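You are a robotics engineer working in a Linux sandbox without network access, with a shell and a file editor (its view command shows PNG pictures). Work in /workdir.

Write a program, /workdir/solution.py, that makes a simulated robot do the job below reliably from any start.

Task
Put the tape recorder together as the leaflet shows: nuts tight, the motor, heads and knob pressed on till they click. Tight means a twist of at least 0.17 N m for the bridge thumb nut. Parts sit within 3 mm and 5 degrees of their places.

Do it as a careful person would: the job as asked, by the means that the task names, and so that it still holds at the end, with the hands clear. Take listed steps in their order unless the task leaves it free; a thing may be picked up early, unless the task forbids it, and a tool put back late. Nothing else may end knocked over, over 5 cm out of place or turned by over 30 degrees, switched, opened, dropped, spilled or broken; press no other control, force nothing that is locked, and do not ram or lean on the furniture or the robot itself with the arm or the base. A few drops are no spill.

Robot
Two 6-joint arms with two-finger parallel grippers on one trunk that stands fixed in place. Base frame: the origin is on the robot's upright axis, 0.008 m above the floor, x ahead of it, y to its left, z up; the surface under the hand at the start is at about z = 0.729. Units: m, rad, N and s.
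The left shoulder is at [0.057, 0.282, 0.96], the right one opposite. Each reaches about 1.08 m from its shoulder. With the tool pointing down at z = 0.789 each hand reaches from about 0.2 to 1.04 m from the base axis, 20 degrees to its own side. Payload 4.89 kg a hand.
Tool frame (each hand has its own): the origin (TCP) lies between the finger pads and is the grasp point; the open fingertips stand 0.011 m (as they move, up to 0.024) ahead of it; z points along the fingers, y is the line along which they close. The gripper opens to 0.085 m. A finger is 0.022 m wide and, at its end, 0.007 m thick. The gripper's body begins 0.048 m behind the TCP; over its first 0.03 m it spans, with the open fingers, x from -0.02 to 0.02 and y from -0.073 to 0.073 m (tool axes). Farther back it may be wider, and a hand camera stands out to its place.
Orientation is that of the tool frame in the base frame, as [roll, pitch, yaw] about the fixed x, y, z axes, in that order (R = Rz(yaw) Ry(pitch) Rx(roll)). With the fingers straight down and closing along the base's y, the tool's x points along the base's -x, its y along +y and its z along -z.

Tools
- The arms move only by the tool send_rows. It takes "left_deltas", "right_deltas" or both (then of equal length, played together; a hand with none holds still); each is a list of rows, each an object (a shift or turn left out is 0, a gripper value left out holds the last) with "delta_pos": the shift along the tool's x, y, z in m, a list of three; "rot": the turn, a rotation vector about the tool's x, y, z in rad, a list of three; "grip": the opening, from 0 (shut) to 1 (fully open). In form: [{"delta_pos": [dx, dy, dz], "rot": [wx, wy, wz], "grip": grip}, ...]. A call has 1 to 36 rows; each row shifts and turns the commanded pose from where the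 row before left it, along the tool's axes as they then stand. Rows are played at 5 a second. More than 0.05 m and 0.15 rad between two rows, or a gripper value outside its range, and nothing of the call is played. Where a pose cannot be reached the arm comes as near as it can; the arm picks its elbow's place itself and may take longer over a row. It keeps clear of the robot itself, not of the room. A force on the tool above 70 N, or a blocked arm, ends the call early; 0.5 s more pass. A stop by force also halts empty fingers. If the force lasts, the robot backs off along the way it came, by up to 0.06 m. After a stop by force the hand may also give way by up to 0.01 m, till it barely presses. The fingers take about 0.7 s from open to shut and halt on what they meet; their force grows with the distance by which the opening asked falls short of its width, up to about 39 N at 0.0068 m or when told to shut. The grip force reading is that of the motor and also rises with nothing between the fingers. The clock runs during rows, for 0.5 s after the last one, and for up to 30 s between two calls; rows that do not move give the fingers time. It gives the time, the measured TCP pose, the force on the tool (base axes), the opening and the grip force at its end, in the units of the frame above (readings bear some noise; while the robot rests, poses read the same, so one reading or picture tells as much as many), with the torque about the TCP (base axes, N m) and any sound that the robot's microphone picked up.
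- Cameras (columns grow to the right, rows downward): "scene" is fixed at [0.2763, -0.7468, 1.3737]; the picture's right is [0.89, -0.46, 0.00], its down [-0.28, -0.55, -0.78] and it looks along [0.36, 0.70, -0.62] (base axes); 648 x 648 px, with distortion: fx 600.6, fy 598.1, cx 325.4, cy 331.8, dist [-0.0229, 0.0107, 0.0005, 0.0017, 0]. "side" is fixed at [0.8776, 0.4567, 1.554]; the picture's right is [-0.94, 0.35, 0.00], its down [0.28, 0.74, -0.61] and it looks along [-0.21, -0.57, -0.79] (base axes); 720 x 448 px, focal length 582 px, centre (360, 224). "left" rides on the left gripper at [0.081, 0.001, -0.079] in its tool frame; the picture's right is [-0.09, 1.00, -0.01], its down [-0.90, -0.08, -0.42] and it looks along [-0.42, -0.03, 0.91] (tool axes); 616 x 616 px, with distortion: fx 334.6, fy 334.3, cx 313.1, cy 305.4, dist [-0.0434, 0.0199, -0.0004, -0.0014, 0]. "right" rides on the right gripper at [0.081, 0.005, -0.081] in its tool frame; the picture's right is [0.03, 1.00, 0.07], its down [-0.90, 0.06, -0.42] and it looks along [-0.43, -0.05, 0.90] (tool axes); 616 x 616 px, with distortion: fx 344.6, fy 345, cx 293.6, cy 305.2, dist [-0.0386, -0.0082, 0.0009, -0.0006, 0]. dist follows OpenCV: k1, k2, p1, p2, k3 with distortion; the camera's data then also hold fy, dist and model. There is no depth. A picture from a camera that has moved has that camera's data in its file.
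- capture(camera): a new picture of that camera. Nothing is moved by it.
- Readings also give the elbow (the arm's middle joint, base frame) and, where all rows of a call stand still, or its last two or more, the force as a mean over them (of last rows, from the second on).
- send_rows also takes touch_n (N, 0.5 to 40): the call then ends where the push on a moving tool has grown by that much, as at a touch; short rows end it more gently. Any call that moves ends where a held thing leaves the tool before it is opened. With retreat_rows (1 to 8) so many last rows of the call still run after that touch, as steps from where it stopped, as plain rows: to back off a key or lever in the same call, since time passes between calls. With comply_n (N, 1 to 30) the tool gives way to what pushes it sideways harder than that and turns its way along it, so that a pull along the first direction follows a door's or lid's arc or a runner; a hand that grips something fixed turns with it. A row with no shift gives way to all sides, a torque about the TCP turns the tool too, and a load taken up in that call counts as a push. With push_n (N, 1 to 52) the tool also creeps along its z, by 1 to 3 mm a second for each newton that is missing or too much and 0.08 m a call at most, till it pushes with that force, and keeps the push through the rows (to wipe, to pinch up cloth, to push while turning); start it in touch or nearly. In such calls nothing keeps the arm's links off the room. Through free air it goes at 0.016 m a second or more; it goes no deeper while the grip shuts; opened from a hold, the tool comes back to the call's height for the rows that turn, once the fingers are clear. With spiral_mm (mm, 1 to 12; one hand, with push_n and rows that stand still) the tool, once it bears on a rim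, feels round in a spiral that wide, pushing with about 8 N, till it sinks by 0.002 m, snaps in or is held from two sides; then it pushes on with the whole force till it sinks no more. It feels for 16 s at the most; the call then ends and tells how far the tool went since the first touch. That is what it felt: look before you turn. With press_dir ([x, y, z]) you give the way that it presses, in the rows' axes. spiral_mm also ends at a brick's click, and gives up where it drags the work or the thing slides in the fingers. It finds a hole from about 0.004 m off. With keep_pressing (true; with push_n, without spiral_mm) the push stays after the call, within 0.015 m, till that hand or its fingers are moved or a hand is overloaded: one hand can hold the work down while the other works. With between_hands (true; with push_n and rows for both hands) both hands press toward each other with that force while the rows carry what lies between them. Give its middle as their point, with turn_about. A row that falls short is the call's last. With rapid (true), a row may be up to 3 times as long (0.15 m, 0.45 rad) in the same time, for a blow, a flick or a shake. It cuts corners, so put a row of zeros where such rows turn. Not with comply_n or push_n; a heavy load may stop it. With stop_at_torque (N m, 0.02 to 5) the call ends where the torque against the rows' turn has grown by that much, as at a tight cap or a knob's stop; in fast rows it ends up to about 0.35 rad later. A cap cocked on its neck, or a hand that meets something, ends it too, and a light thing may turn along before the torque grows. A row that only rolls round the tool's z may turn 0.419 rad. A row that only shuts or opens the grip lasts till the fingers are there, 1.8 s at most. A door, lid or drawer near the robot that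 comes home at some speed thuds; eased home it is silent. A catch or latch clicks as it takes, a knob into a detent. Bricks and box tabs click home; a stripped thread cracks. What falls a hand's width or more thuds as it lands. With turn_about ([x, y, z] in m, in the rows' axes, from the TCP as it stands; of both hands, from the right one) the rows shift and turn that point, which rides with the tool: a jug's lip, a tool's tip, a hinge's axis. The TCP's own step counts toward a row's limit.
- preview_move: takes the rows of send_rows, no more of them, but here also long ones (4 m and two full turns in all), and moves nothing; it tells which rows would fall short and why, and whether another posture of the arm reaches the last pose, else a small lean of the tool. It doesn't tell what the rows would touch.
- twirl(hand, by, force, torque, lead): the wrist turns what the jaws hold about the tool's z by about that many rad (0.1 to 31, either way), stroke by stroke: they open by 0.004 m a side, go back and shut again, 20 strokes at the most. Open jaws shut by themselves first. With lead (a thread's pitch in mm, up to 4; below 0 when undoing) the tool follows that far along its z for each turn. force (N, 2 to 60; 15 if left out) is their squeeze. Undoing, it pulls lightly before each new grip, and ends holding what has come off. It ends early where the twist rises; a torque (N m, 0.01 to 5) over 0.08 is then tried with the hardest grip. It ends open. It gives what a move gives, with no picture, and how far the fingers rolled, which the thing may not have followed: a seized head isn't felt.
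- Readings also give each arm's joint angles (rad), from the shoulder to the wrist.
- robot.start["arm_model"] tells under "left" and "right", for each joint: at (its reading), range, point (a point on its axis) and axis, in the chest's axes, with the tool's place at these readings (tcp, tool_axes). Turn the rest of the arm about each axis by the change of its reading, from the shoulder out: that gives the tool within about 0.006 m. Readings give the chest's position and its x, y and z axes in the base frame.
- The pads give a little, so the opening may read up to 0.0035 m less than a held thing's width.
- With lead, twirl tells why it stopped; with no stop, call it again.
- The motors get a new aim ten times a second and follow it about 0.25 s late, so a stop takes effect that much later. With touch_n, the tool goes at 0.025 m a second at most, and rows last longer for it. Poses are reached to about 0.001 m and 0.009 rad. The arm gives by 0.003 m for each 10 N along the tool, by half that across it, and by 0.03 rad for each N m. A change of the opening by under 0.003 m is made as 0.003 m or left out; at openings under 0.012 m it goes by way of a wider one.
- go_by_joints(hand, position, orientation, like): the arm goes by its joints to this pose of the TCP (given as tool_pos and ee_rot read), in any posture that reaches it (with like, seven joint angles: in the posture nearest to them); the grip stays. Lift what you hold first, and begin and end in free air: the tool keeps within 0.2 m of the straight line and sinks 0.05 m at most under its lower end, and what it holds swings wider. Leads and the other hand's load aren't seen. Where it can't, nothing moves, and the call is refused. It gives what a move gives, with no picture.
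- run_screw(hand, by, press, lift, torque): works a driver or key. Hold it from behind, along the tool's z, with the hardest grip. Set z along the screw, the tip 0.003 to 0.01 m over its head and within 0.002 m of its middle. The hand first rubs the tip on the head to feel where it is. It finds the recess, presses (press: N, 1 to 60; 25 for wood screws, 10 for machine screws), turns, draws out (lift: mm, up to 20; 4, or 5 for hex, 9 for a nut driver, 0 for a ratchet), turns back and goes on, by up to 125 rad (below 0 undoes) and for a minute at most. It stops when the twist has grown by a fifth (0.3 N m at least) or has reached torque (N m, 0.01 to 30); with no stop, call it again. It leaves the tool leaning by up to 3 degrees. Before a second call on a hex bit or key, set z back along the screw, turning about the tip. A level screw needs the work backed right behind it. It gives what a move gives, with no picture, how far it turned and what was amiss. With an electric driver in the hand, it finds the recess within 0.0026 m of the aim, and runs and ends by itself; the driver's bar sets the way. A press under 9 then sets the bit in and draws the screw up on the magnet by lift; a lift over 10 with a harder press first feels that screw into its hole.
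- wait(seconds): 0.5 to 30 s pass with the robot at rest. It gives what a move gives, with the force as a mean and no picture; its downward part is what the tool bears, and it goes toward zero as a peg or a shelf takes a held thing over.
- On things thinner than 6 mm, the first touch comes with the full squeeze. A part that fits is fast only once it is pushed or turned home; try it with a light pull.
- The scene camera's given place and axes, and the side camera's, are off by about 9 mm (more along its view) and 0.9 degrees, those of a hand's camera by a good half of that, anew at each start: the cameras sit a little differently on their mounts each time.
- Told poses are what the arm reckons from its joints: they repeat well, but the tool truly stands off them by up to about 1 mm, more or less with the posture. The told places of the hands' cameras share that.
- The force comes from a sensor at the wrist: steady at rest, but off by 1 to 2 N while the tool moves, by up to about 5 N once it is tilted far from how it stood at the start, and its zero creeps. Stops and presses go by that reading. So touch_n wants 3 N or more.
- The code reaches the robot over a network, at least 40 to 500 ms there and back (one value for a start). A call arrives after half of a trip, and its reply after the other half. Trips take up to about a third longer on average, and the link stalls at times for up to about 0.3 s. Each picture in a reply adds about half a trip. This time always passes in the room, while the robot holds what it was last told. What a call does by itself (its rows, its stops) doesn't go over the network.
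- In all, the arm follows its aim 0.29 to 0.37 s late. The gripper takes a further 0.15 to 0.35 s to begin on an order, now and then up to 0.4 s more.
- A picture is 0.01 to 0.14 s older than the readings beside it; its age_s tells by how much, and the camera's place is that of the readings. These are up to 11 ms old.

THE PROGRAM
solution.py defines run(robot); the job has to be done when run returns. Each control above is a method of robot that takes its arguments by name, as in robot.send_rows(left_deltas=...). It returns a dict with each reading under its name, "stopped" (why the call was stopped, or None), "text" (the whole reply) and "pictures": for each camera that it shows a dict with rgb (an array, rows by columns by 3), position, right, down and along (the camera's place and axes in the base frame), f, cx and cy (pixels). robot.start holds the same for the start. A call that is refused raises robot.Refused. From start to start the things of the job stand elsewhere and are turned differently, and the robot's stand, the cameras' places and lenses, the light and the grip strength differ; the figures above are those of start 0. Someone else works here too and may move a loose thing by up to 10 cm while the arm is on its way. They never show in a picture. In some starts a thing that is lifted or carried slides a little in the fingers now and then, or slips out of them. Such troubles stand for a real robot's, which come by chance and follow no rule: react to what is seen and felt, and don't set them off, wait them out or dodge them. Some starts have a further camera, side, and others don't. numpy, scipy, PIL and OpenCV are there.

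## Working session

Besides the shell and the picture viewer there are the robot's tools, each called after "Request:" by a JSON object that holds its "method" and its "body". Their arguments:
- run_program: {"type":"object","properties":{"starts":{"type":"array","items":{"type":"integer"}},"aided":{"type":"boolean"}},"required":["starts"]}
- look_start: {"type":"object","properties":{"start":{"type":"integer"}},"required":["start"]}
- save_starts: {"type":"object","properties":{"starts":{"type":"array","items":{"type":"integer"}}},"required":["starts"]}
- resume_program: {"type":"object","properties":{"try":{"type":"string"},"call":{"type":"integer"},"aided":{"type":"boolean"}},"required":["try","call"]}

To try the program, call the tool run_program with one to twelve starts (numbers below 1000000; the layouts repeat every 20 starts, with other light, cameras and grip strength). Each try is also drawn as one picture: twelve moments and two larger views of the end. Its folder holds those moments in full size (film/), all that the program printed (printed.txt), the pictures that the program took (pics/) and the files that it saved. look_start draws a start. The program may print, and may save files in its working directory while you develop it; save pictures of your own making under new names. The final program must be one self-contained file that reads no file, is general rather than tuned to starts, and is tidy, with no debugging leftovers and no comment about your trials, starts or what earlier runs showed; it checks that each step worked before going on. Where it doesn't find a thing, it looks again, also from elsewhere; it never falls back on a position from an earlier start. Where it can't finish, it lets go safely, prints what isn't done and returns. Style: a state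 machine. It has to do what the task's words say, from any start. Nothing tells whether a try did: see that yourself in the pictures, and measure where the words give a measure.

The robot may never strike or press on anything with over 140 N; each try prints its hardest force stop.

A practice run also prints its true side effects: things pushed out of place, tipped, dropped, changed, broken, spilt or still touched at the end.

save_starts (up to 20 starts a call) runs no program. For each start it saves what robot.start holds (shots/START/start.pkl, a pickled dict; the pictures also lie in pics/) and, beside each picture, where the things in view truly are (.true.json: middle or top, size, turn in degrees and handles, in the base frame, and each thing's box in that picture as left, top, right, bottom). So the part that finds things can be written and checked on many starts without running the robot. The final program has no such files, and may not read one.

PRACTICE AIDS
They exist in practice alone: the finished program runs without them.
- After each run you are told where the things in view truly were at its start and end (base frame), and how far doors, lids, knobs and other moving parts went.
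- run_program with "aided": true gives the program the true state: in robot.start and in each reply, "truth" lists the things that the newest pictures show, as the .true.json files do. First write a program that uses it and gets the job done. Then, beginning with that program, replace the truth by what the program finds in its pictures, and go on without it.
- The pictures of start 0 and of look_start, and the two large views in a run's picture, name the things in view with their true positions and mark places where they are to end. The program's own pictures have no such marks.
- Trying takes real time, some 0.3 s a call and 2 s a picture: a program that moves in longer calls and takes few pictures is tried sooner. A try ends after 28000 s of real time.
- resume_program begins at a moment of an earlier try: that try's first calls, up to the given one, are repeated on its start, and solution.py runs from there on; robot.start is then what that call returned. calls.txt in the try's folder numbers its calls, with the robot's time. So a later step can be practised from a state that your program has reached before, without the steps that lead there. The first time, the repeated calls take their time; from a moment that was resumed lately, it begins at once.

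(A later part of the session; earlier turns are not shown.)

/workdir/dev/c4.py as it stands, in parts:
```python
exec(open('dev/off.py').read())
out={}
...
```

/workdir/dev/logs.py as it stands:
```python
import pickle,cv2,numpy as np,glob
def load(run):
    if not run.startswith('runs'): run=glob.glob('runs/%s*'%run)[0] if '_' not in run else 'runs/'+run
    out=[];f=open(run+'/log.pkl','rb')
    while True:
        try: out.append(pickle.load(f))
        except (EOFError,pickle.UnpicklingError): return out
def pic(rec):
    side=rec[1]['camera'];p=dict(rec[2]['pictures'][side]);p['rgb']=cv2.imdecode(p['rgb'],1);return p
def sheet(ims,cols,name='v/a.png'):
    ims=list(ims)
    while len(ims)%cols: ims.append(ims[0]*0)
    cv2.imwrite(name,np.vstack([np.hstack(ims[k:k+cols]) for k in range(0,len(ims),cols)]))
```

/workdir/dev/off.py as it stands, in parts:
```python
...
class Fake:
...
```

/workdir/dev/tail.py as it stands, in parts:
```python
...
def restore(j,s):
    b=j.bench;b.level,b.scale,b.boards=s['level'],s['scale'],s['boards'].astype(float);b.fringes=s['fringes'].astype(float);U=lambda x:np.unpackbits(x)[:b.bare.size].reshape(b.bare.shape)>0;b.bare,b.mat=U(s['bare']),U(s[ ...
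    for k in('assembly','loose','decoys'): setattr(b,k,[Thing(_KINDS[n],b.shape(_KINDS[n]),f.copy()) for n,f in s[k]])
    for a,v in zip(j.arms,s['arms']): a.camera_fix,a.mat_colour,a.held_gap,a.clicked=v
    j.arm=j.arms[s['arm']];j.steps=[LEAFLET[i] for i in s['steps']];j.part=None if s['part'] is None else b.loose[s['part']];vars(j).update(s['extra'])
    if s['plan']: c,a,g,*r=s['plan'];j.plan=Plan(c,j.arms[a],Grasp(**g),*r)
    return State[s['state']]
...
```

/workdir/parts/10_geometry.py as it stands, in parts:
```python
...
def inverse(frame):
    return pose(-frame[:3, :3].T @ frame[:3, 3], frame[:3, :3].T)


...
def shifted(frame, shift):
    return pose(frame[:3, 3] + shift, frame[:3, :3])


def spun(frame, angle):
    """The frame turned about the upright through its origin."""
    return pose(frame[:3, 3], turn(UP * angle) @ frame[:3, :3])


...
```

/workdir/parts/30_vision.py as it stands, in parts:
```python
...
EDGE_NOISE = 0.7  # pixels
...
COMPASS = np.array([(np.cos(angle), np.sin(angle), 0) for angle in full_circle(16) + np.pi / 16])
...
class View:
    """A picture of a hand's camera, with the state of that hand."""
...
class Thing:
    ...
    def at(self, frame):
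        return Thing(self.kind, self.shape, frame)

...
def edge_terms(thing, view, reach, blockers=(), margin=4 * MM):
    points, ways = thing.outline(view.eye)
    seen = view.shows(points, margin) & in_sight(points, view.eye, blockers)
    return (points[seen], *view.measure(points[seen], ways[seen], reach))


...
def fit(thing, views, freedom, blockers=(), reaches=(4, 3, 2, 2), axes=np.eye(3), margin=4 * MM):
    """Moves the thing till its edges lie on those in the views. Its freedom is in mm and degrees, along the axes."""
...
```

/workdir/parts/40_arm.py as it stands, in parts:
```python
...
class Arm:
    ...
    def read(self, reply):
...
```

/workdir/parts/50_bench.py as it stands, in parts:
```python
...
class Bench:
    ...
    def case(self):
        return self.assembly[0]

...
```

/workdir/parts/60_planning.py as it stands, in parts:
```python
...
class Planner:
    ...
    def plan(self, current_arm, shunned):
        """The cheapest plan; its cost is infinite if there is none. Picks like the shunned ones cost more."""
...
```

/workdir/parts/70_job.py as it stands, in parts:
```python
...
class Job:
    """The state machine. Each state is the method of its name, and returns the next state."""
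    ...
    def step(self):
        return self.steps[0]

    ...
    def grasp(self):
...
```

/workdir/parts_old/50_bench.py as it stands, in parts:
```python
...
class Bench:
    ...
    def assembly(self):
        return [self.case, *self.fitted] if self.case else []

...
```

```bash
cd /workdir; grep "thumb nut" runs/015_start0/trace.txt | cut -c1-330 | head -22; echo; head -12 runs/015_start5/trace.txt | tail -8| cut -c1-260; grep -h "AIM>RECOVER" runs/015_start[3467]/trace.txt | cut -c1-170 | awk 'NR%6==1'
```

```text
299 t531 thumb nut CHOOSE>INSPECT: 
299 t545 thumb nut INSPECT>GRASP: loc s0.61 (0.0 0.0 0.1) tilt 1 turn 1; plan 0.0 right seat g0.0 lean 1>0 0s TRUE (-0.2 0.3 0.3) t0 y0
306 t556 thumb nut GRASP>AIM: fit thum (0.2 0.4 -0.0) <-0.0 0.1 0.0>; s0.43 TRUE (0.1 -0.0 0.3) t0 y0
312 t568 thumb nut AIM>INSERT: case (0.1 0.3 -0.3) 0.1 s0.29 ; case (0.0 0.1 0.0) -0.1 s0.29 ; fit thum (-0.3 0.1 -0.1) <0.2 -0.2 -0.0> TRUE (0.1 0.5 -0.2) t1 y0
320 t577 thumb nut INSERT>CHECK: settle6 (-0.1 0.2 -0.6); sink 7.2T TRUE (-0.4 0.3 0.5) t0 y0
328 t586 thumb nut CHECK>TIGHTEN: case (0.0 0.0 0.0) 0.0 s0.00 LOST; fit thum (-0.6 0.3 -0.5) <1.0 -0.1 0.0>; s0.48 TRUE (-0.5 0.2 0.7) t0 y0
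335 t732 thumb nut TIGHTEN>CHECK: tq0.10!@362; tq0.22!@366; tq0.30!@370; tq0.30!@374 TRUE (-0.5 0.2 -4.3) t0 y0
375 t742 thumb nut CHECK>CHOOSE: case (0.0 0.0 0.0) 0.0 s0.00 LOST; fit thum (-0.9 0.0 -0.3) <1.3 -0.3 0.0>; s0.41
382 t742 thumb nut CHOOSE>INSPECT: 
382 t756 thumb nut INSPECT>GRASP: loc s0.52 (-0.9 -0.2 1.2) tilt 1 turn 1; plan 0.3 left seat g0.0 lean 1>0 0s TRUE (0.2 0.5 -0.5) t0 y0
389 t768 thumb nut GRASP>AIM: fit thum (0.4 0.5 -0.0) <-0.0 0.0 0.0>; s0.51 TRUE (0.4 -0.1 -0.6) t0 y0
395 t774 thumb nut AIM>AIM: case (1.1 13.9 0.1) -179.7 s0.00  TRUE (0.4 0.1 -0.9) t1 y0
399 t784 thumb nut AIM>AIM: case (-0.1 -0.2 -0.1) 0.0 s0.10 ; case (-6.4 -16.8 -11.3) 179.7 s0.00  TRUE (-0.0 0.4 -1.4) t1 y0
406 t790 thumb nut AIM>AIM: case (4.4 -9.3 12.1) 0.1 s0.00  TRUE (0.6 0.2 -1.0) t1 y0
410 t793 thumb nut AIM>RECOVER: case (0.0 0.0 0.0) -0.0 s0.00 LOST TRUE (-0.4 0.6 -0.4) t0 y0
413 t795 thumb nut RECOVER>SET_DOWN:  TRUE (-0.4 0.6 19.6) t0 y0
414 t805 thumb nut SET_DOWN>INSPECT: sink 3.2T TRUE (0.5 -0.3 -0.9) t0 y0
418 t814 thumb nut INSPECT>GRASP: loc s0.54 (0.4 -0.2 -0.4) tilt 0 turn 30; plan 0.3 right seat g0.0 lean 0>0 0s TRUE (0.1 -0.1 -0.4) t0 y0
425 t831 thumb nut GRASP>AIM: fit thum (0.7 -0.1 -0.0) <0.1 0.0 -0.0>; s0.52 TRUE (0.7 0.3 -0.4) t0 y0
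432 t837 thumb nut AIM>AIM: case (0.5 12.5 -0.5) 0.3 s0.00  TRUE (0.7 -0.2 -0.2) t1 y0
436 t840 thumb nut AIM>AIM: case (0.4 -7.2 -0.4) 180.0 s0.10  TRUE (0.7 -0.5 -0.7) t1 y0
439 t850 thumb nut AIM>INSERT: case (0.2 4.6 0.1) 0.0 s0.20 ; case (-0.1 -0.2 -0.2) -0.0 s0.20 ; fit thum (-0.0 0.3 -0.1) <0.2 0.1 -0.0> TRUE (-1.5 -0.2 -0.9) t1 y0

51 t104 motor INSPECT>GRASP: loc s0.34 (1.1 0.6 -0.4) tilt 83 turn 4; plan 3.2 left mat g0.0 lean 42>41 0s TRUE (-0.2 0.1 -0.6) t82 y0
57 t111 motor GRASP>INSPECT: fit moto (0.1 0.3 0.1) <0.3 -0.0 -0.3>; s0.01 TRUE (60.8 -43.9 -0.6) t82 y0
61 t122 motor INSPECT>HUNT: loc s0.00 (0.4 -0.2 -0.0) tilt 83 turn 1 TRUE (60.8 -43.9 -0.6) t82 y0
68 t139 motor HUNT>CHOOSE: case (0.0 -0.0 -0.2) 0.0 s0.16 ; stock 1 moto 0.36(819.1 88.0 746.7) t82
77 t139 motor CHOOSE>INSPECT: 
77 t150 motor INSPECT>INSPECT: loc s0.36 (0.1 0.1 0.2) tilt 83 turn 2; plan inf 0s TRUE (-0.3 0.8 -0.9) t82 y0
83 t160 motor INSPECT>INSPECT: loc s0.36 (-0.2 0.0 -0.2) tilt 83 turn 0; plan inf 0s TRUE (-0.1 0.8 -0.7) t82 y0
89 t170 motor INSPECT>INSPECT: loc s0.34 (0.1 0.0 0.0) tilt 83 turn 0; plan inf 0s TRUE (-0.1 0.8 -0.8) t82 y0
311 t530 thumb nut AIM>RECOVER: case (0.0 0.0 0.0) 0.0 s0.00 LOST TRUE (-0.2 -0.5 0.3) t1 y0
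447 t778 thumb nut AIM>RECOVER: case (0.0 0.0 0.0) 0.0 s0.00 LOST TRUE (-0.6 -0.7 0.4) t1 y0
335 t646 thumb nut AIM>RECOVER: case (0.0 0.0 0.0) -0.0 s0.00 LOST TRUE (0.4 0.5 0.3) t1 y0
473 t917 thumb nut AIM>RECOVER: case (0.0 0.0 0.0) -0.0 s0.00 LOST TRUE (0.5 0.6 0.2) t1 y0
462 t907 thumb nut AIM>RECOVER: case (0.0 0.0 0.0) 0.0 s0.00 LOST TRUE (0.5 -0.3 0.3) t1 y0
601 t1170 thumb nut AIM>RECOVER: case (3.3 -4.4 7.8) -0.9 s0.00 ; case (0.0 0.0 0.0) -0.0 s0.00 LOST TRUE (0.3 0.5 -0.3) t1 y0
414 t881 thumb nut AIM>RECOVER: case (0.0 0.0 0.0) -0.0 s0.04 LOST TRUE (0.5 0.6 0.5) t1 y0
```

```bash
cd /workdir && grep "thumb nut" runs/015_start0/trace.txt | cut -c1-330 | sed -n 23,30p; grep -h -A3 "SLIP" runs/015_start[046]/trace.txt | grep -v "CHOOSE>INS" | cut -c1-200; cat runs/015_start*/trace.txt | grep -o "settle[0-9] ([^)]*)" | tr '\n' ' '; grep -h "bridge.*\(INSERT\|CHECK\)" runs/015_start*/trace.txt | cut -c1-220
```

```text
446 t863 thumb nut INSERT>CHECK: settle2 (0.2 -0.1 -0.3); sink 10.8T; sink 10.8T; sink 10.8T; spiral10 dz-6.0 F[0. 2. 2.]; sink 4.8T TRUE (-9.8 27.8 -25.0) t180 y0
454 t876 thumb nut CHECK>HUNT: case (0.0 0.0 0.0) -0.0 s0.00 LOST; fit thum (0.2 0.0 -0.7) <-0.5 -0.6 0.0>; s0.06 TRUE (-9.8 27.8 -25.0) t180 y0
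461 t894 thumb nut HUNT>CHOOSE: case (0.8 1.8 0.3) -0.2 s0.22 ; stock 1 thum 0.18(633.2 12.6 739.3) t90
470 t894 thumb nut CHOOSE>INSPECT: 
470 t906 thumb nut INSPECT>INSPECT: loc s0.25 (1.2 0.2 0.0) tilt 87 turn 16; plan inf 0s TRUE (7.6 -106.8 49.7) t0 y0
476 t916 thumb nut INSPECT>INSPECT: loc s0.24 (-0.5 -0.3 0.6) tilt 87 turn 1; plan inf 0s TRUE (8.1 -106.5 49.0) t0 y0
482 t927 thumb nut INSPECT>INSPECT: loc s0.27 (-0.1 -0.2 0.5) tilt 86 turn 2; plan inf 0s TRUE (8.2 -106.3 48.5) t0 y0
488 t937 thumb nut INSPECT>INSPECT: loc s0.29 (-0.2 -0.1 0.4) tilt 85 turn 1; plan inf 0s TRUE (8.4 -106.2 48.1) t0 y0
253 t451 bridge AIM>HUNT: SLIP [0.795, 0.109, 0.822] TRUE (0.8 3.3 -71.3) t0 y1
254 t467 bridge HUNT>CHOOSE: case (0.0 0.0 0.0) -0.0 s0.00 LOST; stock 1 brid 0.54(795.0 111.5 739.8) t1
264 t485 bridge INSPECT>GRASP: loc s0.54 (-0.0 -0.1 -0.3) tilt 1 turn 0; plan 0.2 left seat g0.0 lean 1>0 0s TRUE (0.0 0.6 -1.5) t0 y0
--
116 t233 flywheel AIM>HUNT: SLIP [0.762, 0.281, 0.838] TRUE (-0.1 -0.0 -69.6) t0 y0
117 t251 flywheel HUNT>CHOOSE: case (-0.7 0.4 -0.3) -0.0 s0.19 ; stock 1 flyw 0.69(762.5 281.2 768.5) t0
127 t263 flywheel INSPECT>GRASP: loc s0.68 (-0.0 -0.2 0.0) tilt 0 turn 0; plan 0.0 left seat g0.0 lean 0>0 0s TRUE (0.5 -0.0 -0.5) t0 y0
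--
81 t162 motor AIM>HUNT: HEARD thud; SLIP [0.643, 0.286, 0.88] TRUE (-94.4 25.4 -93.9) t0 y0
83 t177 motor HUNT>CHOOSE: case (-0.0 0.3 0.1) 0.1 s0.27 ; stock 1 moto 0.49(549.0 311.8 756.3) t0
92 t189 motor INSPECT>GRASP: loc s0.46 (0.1 0.1 0.2) tilt 0 turn 0; plan 0.1 left seat g0.0 lean 0>0 0s TRUE (-0.1 0.1 -0.5) t0 y0
--
577 t1115 thumb nut SET_DOWN>HUNT: SLIP [0.655, 0.13, 0.825] TRUE (0.8 0.2 -57.7) t0 y0
579 t1132 thumb nut HUNT>CHOOSE: case (-3.5 4.4 -7.8) 0.8 s0.13 ; stock 1 thum 0.52(655.7 129.9 744.2) t0
589 t1145 thumb nut INSPECT>GRASP: loc s0.58 (0.1 0.1 -0.4) tilt 1 turn 1; plan 0.1 left seat g0.0 lean 1>0 0s TRUE (0.2 0.0 0.2) t0 y0
settle1 (0.1 -0.1 -0.7) settle1 (0.1 0.2 -0.1) settle6 (-0.8 -0.0 -0.4) settle6 (-0.8 0.1 0.3) settle4 (-0.2 0.0 -0.4) settle6 (-0.2 -0.2 -0.3) settle6 (-0.1 0.2 -0.6) settle2 (0.2 -0.1 -0.3) settle6 (-0.1 -0.8 -0.2) settle6 (-0.4 -0.3 0.2) settle6 (0.0 0.3 0.6) settle6 (0.2 -0.7 0.1) settle6 (-0.7 -0.5 0.6) settle6 (0.8 -0.3 -0.5) settle2 (-0.0 0.2 -0.2) settle6 (-0.3 -0.4 -0.1) settle6 (0.2 -0.6 -0.4) settle3 (-0.1 -0.0 0.0) settle6 (0.1 -0.4 0.4) settle6 (0.6 0.3 -0.2) settle6 (0.3 0.5 0.4) settle2 (-0.1 0.1 0.0) settle6 (-0.7 -0.0 0.3) settle1 (0.1 -0.2 -0.5) settle6 (0.3 -0.6 -0.2) settle6 (-0.2 -0.5 0.0) settle2 (-0.0 0.1 -0.4) settle6 (0.0 -0.6 0.1) settle6 (0.2 -0.1 0.0) settle6 (-0.7 0.1 -0.0) settle6 (0.0 0.7 -0.8) settle6 (0.7 -0.5 0.5) settle6 (0.1 0.4 -0.1) 276 t510 bridge AIM>INSERT: case (-0.0 -0.1 -0.0) -0.2 s0.21 ; case (-0.0 -0.2 -0.1) -0.0 s0.20 ; fit brid (-0.2 0.2 0.6) <0.4 -0.1 -0.1> TRUE (-0.2 1.2 -0.2) t0 y0
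284 t520 bridge INSERT>CHECK: settle6 (-0.2 -0.2 -0.3); sink 2.0 TRUE (0.2 1.2 -0.8) t0 y0
292 t531 bridge CHECK>CHOOSE: case (-0.2 0.1 0.4) 0.0 s0.19 ; fit brid (0.3 -0.4 -0.3) <-0.2 0.6 0.2>; s0.38
267 t469 bridge AIM>INSERT: case (0.2 -1.0 0.3) 0.1 s0.23 ; case (0.1 0.0 -0.0) 0.0 s0.23 ; fit brid (-0.1 0.1 -0.1) <-1.0 -0.2 -0.1> TRUE (-0.6 0.1 -1.9) t1 y0
275 t479 bridge INSERT>CHECK: settle6 (0.8 -0.3 -0.5); sink 2.5 TRUE (-0.3 0.4 -1.3) t0 y0
283 t487 bridge CHECK>CHOOSE: case (0.2 -0.3 0.1) -0.0 s0.29 ; fit brid (0.5 0.3 0.0) <0.0 -0.7 0.1>; s0.46
278 t548 bridge AIM>INSERT: case (-0.1 -0.2 -0.3) -0.1 s0.23 ; case (0.1 0.0 0.2) 0.0 s0.22 ; fit brid (-0.0 0.1 -0.2) <-0.2 -0.3 0.1> TRUE (0.3 0.5 -1.4) t1 y0
286 t560 bridge INSERT>CHECK: settle6 (0.6 0.3 -0.2); sink 2.4 TRUE (0.4 0.0 -0.8) t0 y0
294 t571 bridge CHECK>CHOOSE: case (0.3 0.3 -0.1) 0.0 s0.23 ; fit brid (0.5 -0.3 -1.2) <-0.3 -1.2 0.0>; s0.38
273 t506 bridge AIM>INSERT: case (-0.2 -0.2 0.3) 0.0 s0.20 ; case (-0.1 0.1 -0.1) -0.0 s0.21 ; fit brid (0.2 -0.0 -0.3) <-0.2 -0.4 -0.1> TRUE (0.5 -0.8 -0.9) t0 y0
281 t518 bridge INSERT>CHECK: settle6 (-0.2 -0.5 0.0); sink 2.5 TRUE (0.1 0.2 -0.6) t0 y0
289 t529 bridge CHECK>CHOOSE: case (-0.0 0.1 0.1) -0.0 s0.21 ; fit brid (0.2 -0.9 0.2) <0.1 -0.6 -0.5>; s0.38
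293 t642 bridge AIM>INSERT: case (0.0 0.0 0.5) -0.0 s0.23 ; case (0.1 0.1 0.0) -0.0 s0.22 ; fit brid (-0.2 0.0 -0.3) <-0.1 -0.5 0.3> TRUE (0.3 0.0 -0.1) t1 y0
301 t655 bridge INSERT>CHECK: settle6 (0.1 0.4 -0.1); sink 2.3 TRUE (0.1 -0.4 0.1) t0 y0
309 t668 bridge CHECK>CHOOSE: case (-0.1 0.0 -0.5) 0.0 s0.24 ; fit brid (0.2 -0.8 0.3) <0.3 -0.4 0.0>; s0.40
```

```bash
cd /workdir && cat > dev/s1.py <<'E'
exec(open('dev/logs.py').read())
import sys,re
from scipy.spatial.transform import Rotation
np.set_printoptions(precision=1,suppress=True,linewidth=200)
for run in('015_start3',):
    L=load(run)
    for line in [l for l in open('runs/%s/trace.txt'%run) if 'settle6' in l][:5]:
        a=int(line.split()[0]);print(line[:60])
        for i in range(a+1,a+7):
            n,k,r=L[i];sd=[s for s in('left','right') if s+'_deltas' in k][0];p=L[i-1][2] if L[i-1][0]!='capture' else L[i-2][2]
            R=Rotation.from_euler('xyz',r[sd+'_ee_rot']).as_matrix();d=R@np.sum([x['delta_pos'] for x in k[sd+'_deltas']],0)*1000
            print(i,'ask',d,'got',(np.array(r[sd+'_tool_pos'])-p[sd+'_tool_pos'])*1000,'dq',(np.array(r[sd+'_joint angles'])-p[sd+'_joint angles'])*1000,'%.2f'%(r['time']-p['time']))
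E
python dev/s1.py
```

```text
89 t187 motor INSERT>CHECK: settle6 (-0.1 -0.8 -0.2); sink 3
90 ask [-0.3 -1.1 -4.1] got [-0.4 -0.8 -4.3] dq [ 2.  5.  0.  3.  9.  0. -7.] 1.40
91 ask [ 0.1 -0.3  0.2] got [0.  0.1 0.1] dq [0. 0. 0. 0. 0. 0. 0.] 1.70
92 ask [ 0.1 -0.4  0.1] got [ 1.  -1.3 -0.3] dq [ 2.  3.  0. -5. -2.  0.  1.] 0.90
93 ask [-0.9  0.9  0.4] got [-0.9  1.2 -0.1] dq [-2. -1.  0.  5.  2.  0. -1.] 0.90
94 ask [ 0.  -0.3  0.5] got [0.  0.1 0.5] dq [ 0. -2.  0. -2. -2.  0.  0.] 0.90
95 ask [ 0.  -0.4 -0. ] got [-0.1 -1.2 -0.2] dq [2. 2. 0. 0. 2. 0. 1.] 0.90
128 t252 flywheel INSERT>CHECK: settle6 (-0.4 -0.3 0.2); sin
129 ask [-0.  -0.4 -4.9] got [ 0.  -1.2 -4.9] dq [ 1. 11.  0. -5. -4.  0.  2.] 2.20
130 ask [ 0.   0.8 -0. ] got [0.1 1.1 0.4] dq [-1.  0.  0.  0.  0.  0. -2.] 0.90
131 ask [-0.1 -0.3 -0.4] got [0. 0. 0.] dq [0. 0. 0. 0. 0. 0. 0.] 0.80
132 ask [-0.1 -0.3 -0.4] got [ 0.  -0.6 -1.2] dq [1. 2. 0. 0. 2. 1. 2.] 0.90
133 ask [-0.1  0.3  0.8] got [-0.8  0.   1.4] dq [ 0. -4.  0.  1. -2. -1.  0.] 0.80
134 ask [ 0.7  0.3 -0.6] got [ 0.3  0.  -0.4] dq [0. 2. 0. 0. 0. 0. 0.] 0.90
168 t308 idler INSERT>CHECK: settle6 (0.0 0.3 0.6); sink 3.2
169 ask [ 0.2  0.2 -5. ] got [ 0.3  1.  -5.3] dq [  1.  21.   0. -33. -29.   7.  10.] 1.40
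170 ask [-0.  -0.7  0.3] got [-0.2 -1.2  0.8] dq [ 0. -4.  0.  6.  0. -2.  0.] 0.80
171 ask [ 0.2  0.5 -0.5] got [ 0.1  1.4 -0.9] dq [ 0.  4.  0. -4.  0.  2.  0.] 0.90
172 ask [ 0.1 -0.9  0.4] got [ 0.6 -1.8  1. ] dq [-1. -2.  0.  2.  0. -2. -2.] 0.90
173 ask [-0.5  0.9 -0.6] got [-0.7  1.3 -1.3] dq [ 1.  2.  0. -2.  2.  2.  2.] 0.80
174 ask [ 0.2 -0.4  0.7] got [ 0.2 -0.1  1.3] dq [ 0. -2.  0.  0. -2.  0.  0.] 0.90
204 t368 platter INSERT>CHECK: settle6 (0.2 -0.7 0.1); sink 
205 ask [-0.5 -0.2 -5.9] got [-1.3 -0.6 -5.5] dq [ 2.  4.  0.  9. 12.  0.  1.] 1.30
206 ask [ 0.8  0.4 -0.4] got [ 1.2  0.7 -1. ] dq [-2.  3.  0. -2.  0.  0. -1.] 0.90
207 ask [-0.4 -0.3  0.6] got [0.1 0.  1.1] dq [ 0. -1.  0. -1. -2.  0.  0.] 0.90
208 ask [-0.5 -0.3 -0.5] got [-0.2 -1.  -1.1] dq [2. 1. 0. 0. 2. 0. 1.] 0.80
209 ask [-0.3  0.7  0.6] got [-0.9  1.3  0.8] dq [-2. -3.  0.  5.  0.  0. -1.] 0.90
210 ask [ 0.6 -0.6 -0.2] got [ 0.8 -1.3 -0.1] dq [ 2.  3.  0. -5. -2.  0.  1.] 0.80
239 t423 platter INSERT>CHECK: settle6 (-0.7 -0.5 0.6); sink
240 ask [-0.7 -0.4 -5. ] got [-1.1  0.  -5.1] dq [ 0.  4.  0.  9. 10.  0. -8.] 1.40
241 ask [ 0.4 -0.4  0.1] got [ 0.7 -1.1 -0.3] dq [ 2.  3.  0. -5. -1.  0.  1.] 0.90
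242 ask [-0.3  0.7  0.4] got [-0.4  1.4  1.2] dq [-2. -5.  0.  5.  0.  0. -1.] 0.80
243 ask [ 0.1 -0.7 -0.8] got [-0.3 -1.4 -1.2] dq [2. 2. 0. 0. 1. 0. 1.] 0.90
244 ask [0.4 0.7 0.4] got [ 1.3  1.1 -0.2] dq [-2.  2.  0. -3. -1.  0. -1.] 0.80
245 ask [-0.9 -0.4  0.6] got [-1.6 -0.9  1.2] dq [ 2. -4.  0.  3.  0.  0.  1.] 0.90
```

```bash
cd /workdir && cat > dev/s2.py <<'E'
exec(open('dev/logs.py').read())
from scipy.spatial.transform import Rotation
np.set_printoptions(precision=2,suppress=True,linewidth=200)
A=[];B=[];Q={'left':[],'right':[]}
for run in glob.glob('runs/01[45]_*'):
    L=load(run)
    for line in [l for l in open(run+'/trace.txt') if 'settle6' in l]:
        a=int(line.split()[0])
        for i in range(a+2,a+7):
            n,k,r=L[i];sd=[s for s in('left','right') if s+'_deltas' in k][0];p=L[i-1][2]
            R=Rotation.from_euler('xyz',r[sd+'_ee_rot']).as_matrix();d=R@np.sum([x['delta_pos'] for x in k[sd+'_deltas']],0)*1000
            got=(np.array(r[sd+'_tool_pos'])-p[sd+'_tool_pos'])*1000
            f=lambda r:np.array(min(r['truth'],key=lambda t:np.linalg.norm(np.array(t['centre'])-r[sd+'_tool_pos']))['centre'])
            t=(f(r)-f(p))*1000
            for j in range(3): A.append((d[j],got[j]));B.append(t[j])
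    if run.endswith('015_start3'):
      for sd in Q:
        q=np.unique(np.array([r[2][sd+'_joint angles'] for r in L if r[0]=='wait']),axis=0)
        for j in range(7):
            P=np.arange(1.2,3.5,.0002)*1e-3;s=np.abs(np.exp(2j*np.pi*q[:,j,None]/P).mean(0));print(sd,j,len(q),'%.4f %.2f'%(P[s.argmax()]*1e3,s.max()),end=' | ')
        print()
print(len(A),np.linalg.lstsq(np.array(A),np.array(B),rcond=None)[0],np.array(B[:12]))
E
python dev/s2.py
```

```text
left 0 95 1.7450 0.52 | left 1 95 2.3430 0.59 | left 2 95 1.2000 1.00 | left 3 95 2.3418 0.48 | left 4 95 2.3422 0.59 | left 5 95 2.3416 0.58 | left 6 95 2.3418 0.56 | 
right 0 29 1.7450 0.46 | right 1 29 2.3420 0.62 | right 2 29 1.2000 1.00 | right 3 29 2.1228 0.59 | right 4 29 2.3410 0.71 | right 5 29 2.2442 0.65 | right 6 29 1.2728 0.59 | 
360 [0.26 0.79] [ 0.  0.  0. -1.  0.  1.  1.  0. -1.  0.  1.  1.]
```

```bash
cd /workdir && cat >> dev/off.py <<'E'
exec(open('dev/tail.py').read().split('NOTES=[]')[0])
def snaps(run):
    f=open('runs/%s/snaps.pkl'%run,'rb');out=[]
    try:
        while True: out.append(pickle.load(f))
    except (EOFError,pickle.UnpicklingError): return out
class Run:
    def __init__(s,run): s.name=run;s.L=load(run);s.S=snaps(run);s.T=open('runs/%s/trace.txt'%run).read().split('\n')
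    def job(s,call=None,index=None):
        """The job as it stood at a call, and the views taken in the state that began there."""
        i=index if index is not None else max(k for k,(n,x) in enumerate(s.S) if n==call);call=s.S[i][0];end=s.S[i+1][0] if i+1<len(s.S) else len(s.L)-1
        j=Job(Fake(s.L[0][2]));restore(j,s.S[i][1]);return j,s.views(j,call,end)
    def views(s,j,a,b):
        V=[];held=[x.held_gap for x in j.arms]
        for x in j.arms: x.held_gap=None
        for i in range(max(a-1,0),b+1):
            r=s.L[i]
            if r[0]=='capture' and i>a: p=pic(r);v=View(p,j.arms[r[1]['camera']=='right']);v.raw=p['rgb'];v.call=i;v.truth=r[2].get('truth');V.append(v)
            elif r[0]!='capture' and 'left_tool_pos' in r[2]:
                for x in j.arms: x.read(r[2])
        for x,h in zip(j.arms,held): x.held_gap=h
        return V
E
cat > dev/t1.py <<'E'
exec(open('dev/off.py').read())
rng=np.random.default_rng(0);wrong=[]
for run in('015_start3','015_start6','015_start7'):
    R=Run(run);seen=Counter()
    for i,(n,s) in enumerate(R.S):
        if s['state'] in('AIM','CHECK'):
            j,V=R.job(index=i);key=(s['state'],len(j.steps));seen[key]+=1
            if seen[key]>1 or not V or len(j.steps)in(13,14,16): continue
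            b=j.bench;o=[]
            for v in V:
                if s['state']=='AIM': v.loads=[j.part.at(v.tool@inverse(j.plan.grasp.tool))]
                def q(F):
                    c=fit(b.case.at(F),[v],(3,3,.5,.1,.1,2),b.assembly[1:],(9,6,4,3,2,2));w=edge_terms(c,v,3,b.assembly[1:])[3]*EDGE_NOISE**2;return len(w),w.mean()
                o.append('%d %.2f'%q(b.case.frame));wrong.append(q(spun(shifted(b.case.frame,COMPASS[rng.integers(16)]*rng.uniform(.012,.05)),rng.normal()*.1))[1])
            print(run[-1],s['state'][0],j.step.kind.name[:5],*o,end=' | ')
print();print(np.sort(wrong)[::-1][:20].round(2).tolist(),np.median(wrong))
E
python dev/t1.py
```

```text
3 A flywh 248 0.71 174 0.75 | 3 C flywh 473 0.71 453 0.59 | 3 A platt 239 0.73 245 0.73 | 3 C platt 250 0.71 307 0.68 | 3 A bridg 239 0.79 133 0.85 | 3 C bridg 360 0.61 349 0.47 | 3 A thumb 112 0.82 88 0.52 | 6 A flywh 315 0.77 186 0.73 | 6 C flywh 488 0.72 488 0.61 | 6 A platt 228 0.73 330 0.76 | 6 C platt 263 0.72 292 0.71 | 6 A bridg 240 0.80 112 0.88 | 6 C bridg 334 0.51 355 0.60 | 6 A thumb 213 0.75 54 0.94 | 6 C thumb 161 0.55 183 0.67 | 6 A thumb 147 0.82 80 0.72 | 7 A flywh 304 0.75 144 0.61 | 7 C flywh 438 0.66 460 0.59 | 7 A platt 227 0.74 247 0.68 | 7 C platt 251 0.67 339 0.68 | 7 A bridg 237 0.81 105 0.86 | 7 C bridg 328 0.49 353 0.62 | 7 A thumb 108 0.77 | 
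[0.49, 0.24, 0.2, 0.18, 0.16, 0.16, 0.16, 0.15, 0.15, 0.15, 0.15, 0.15, 0.14, 0.14, 0.13, 0.13, 0.13, 0.12, 0.12, 0.12] 0.10825518435605794
```

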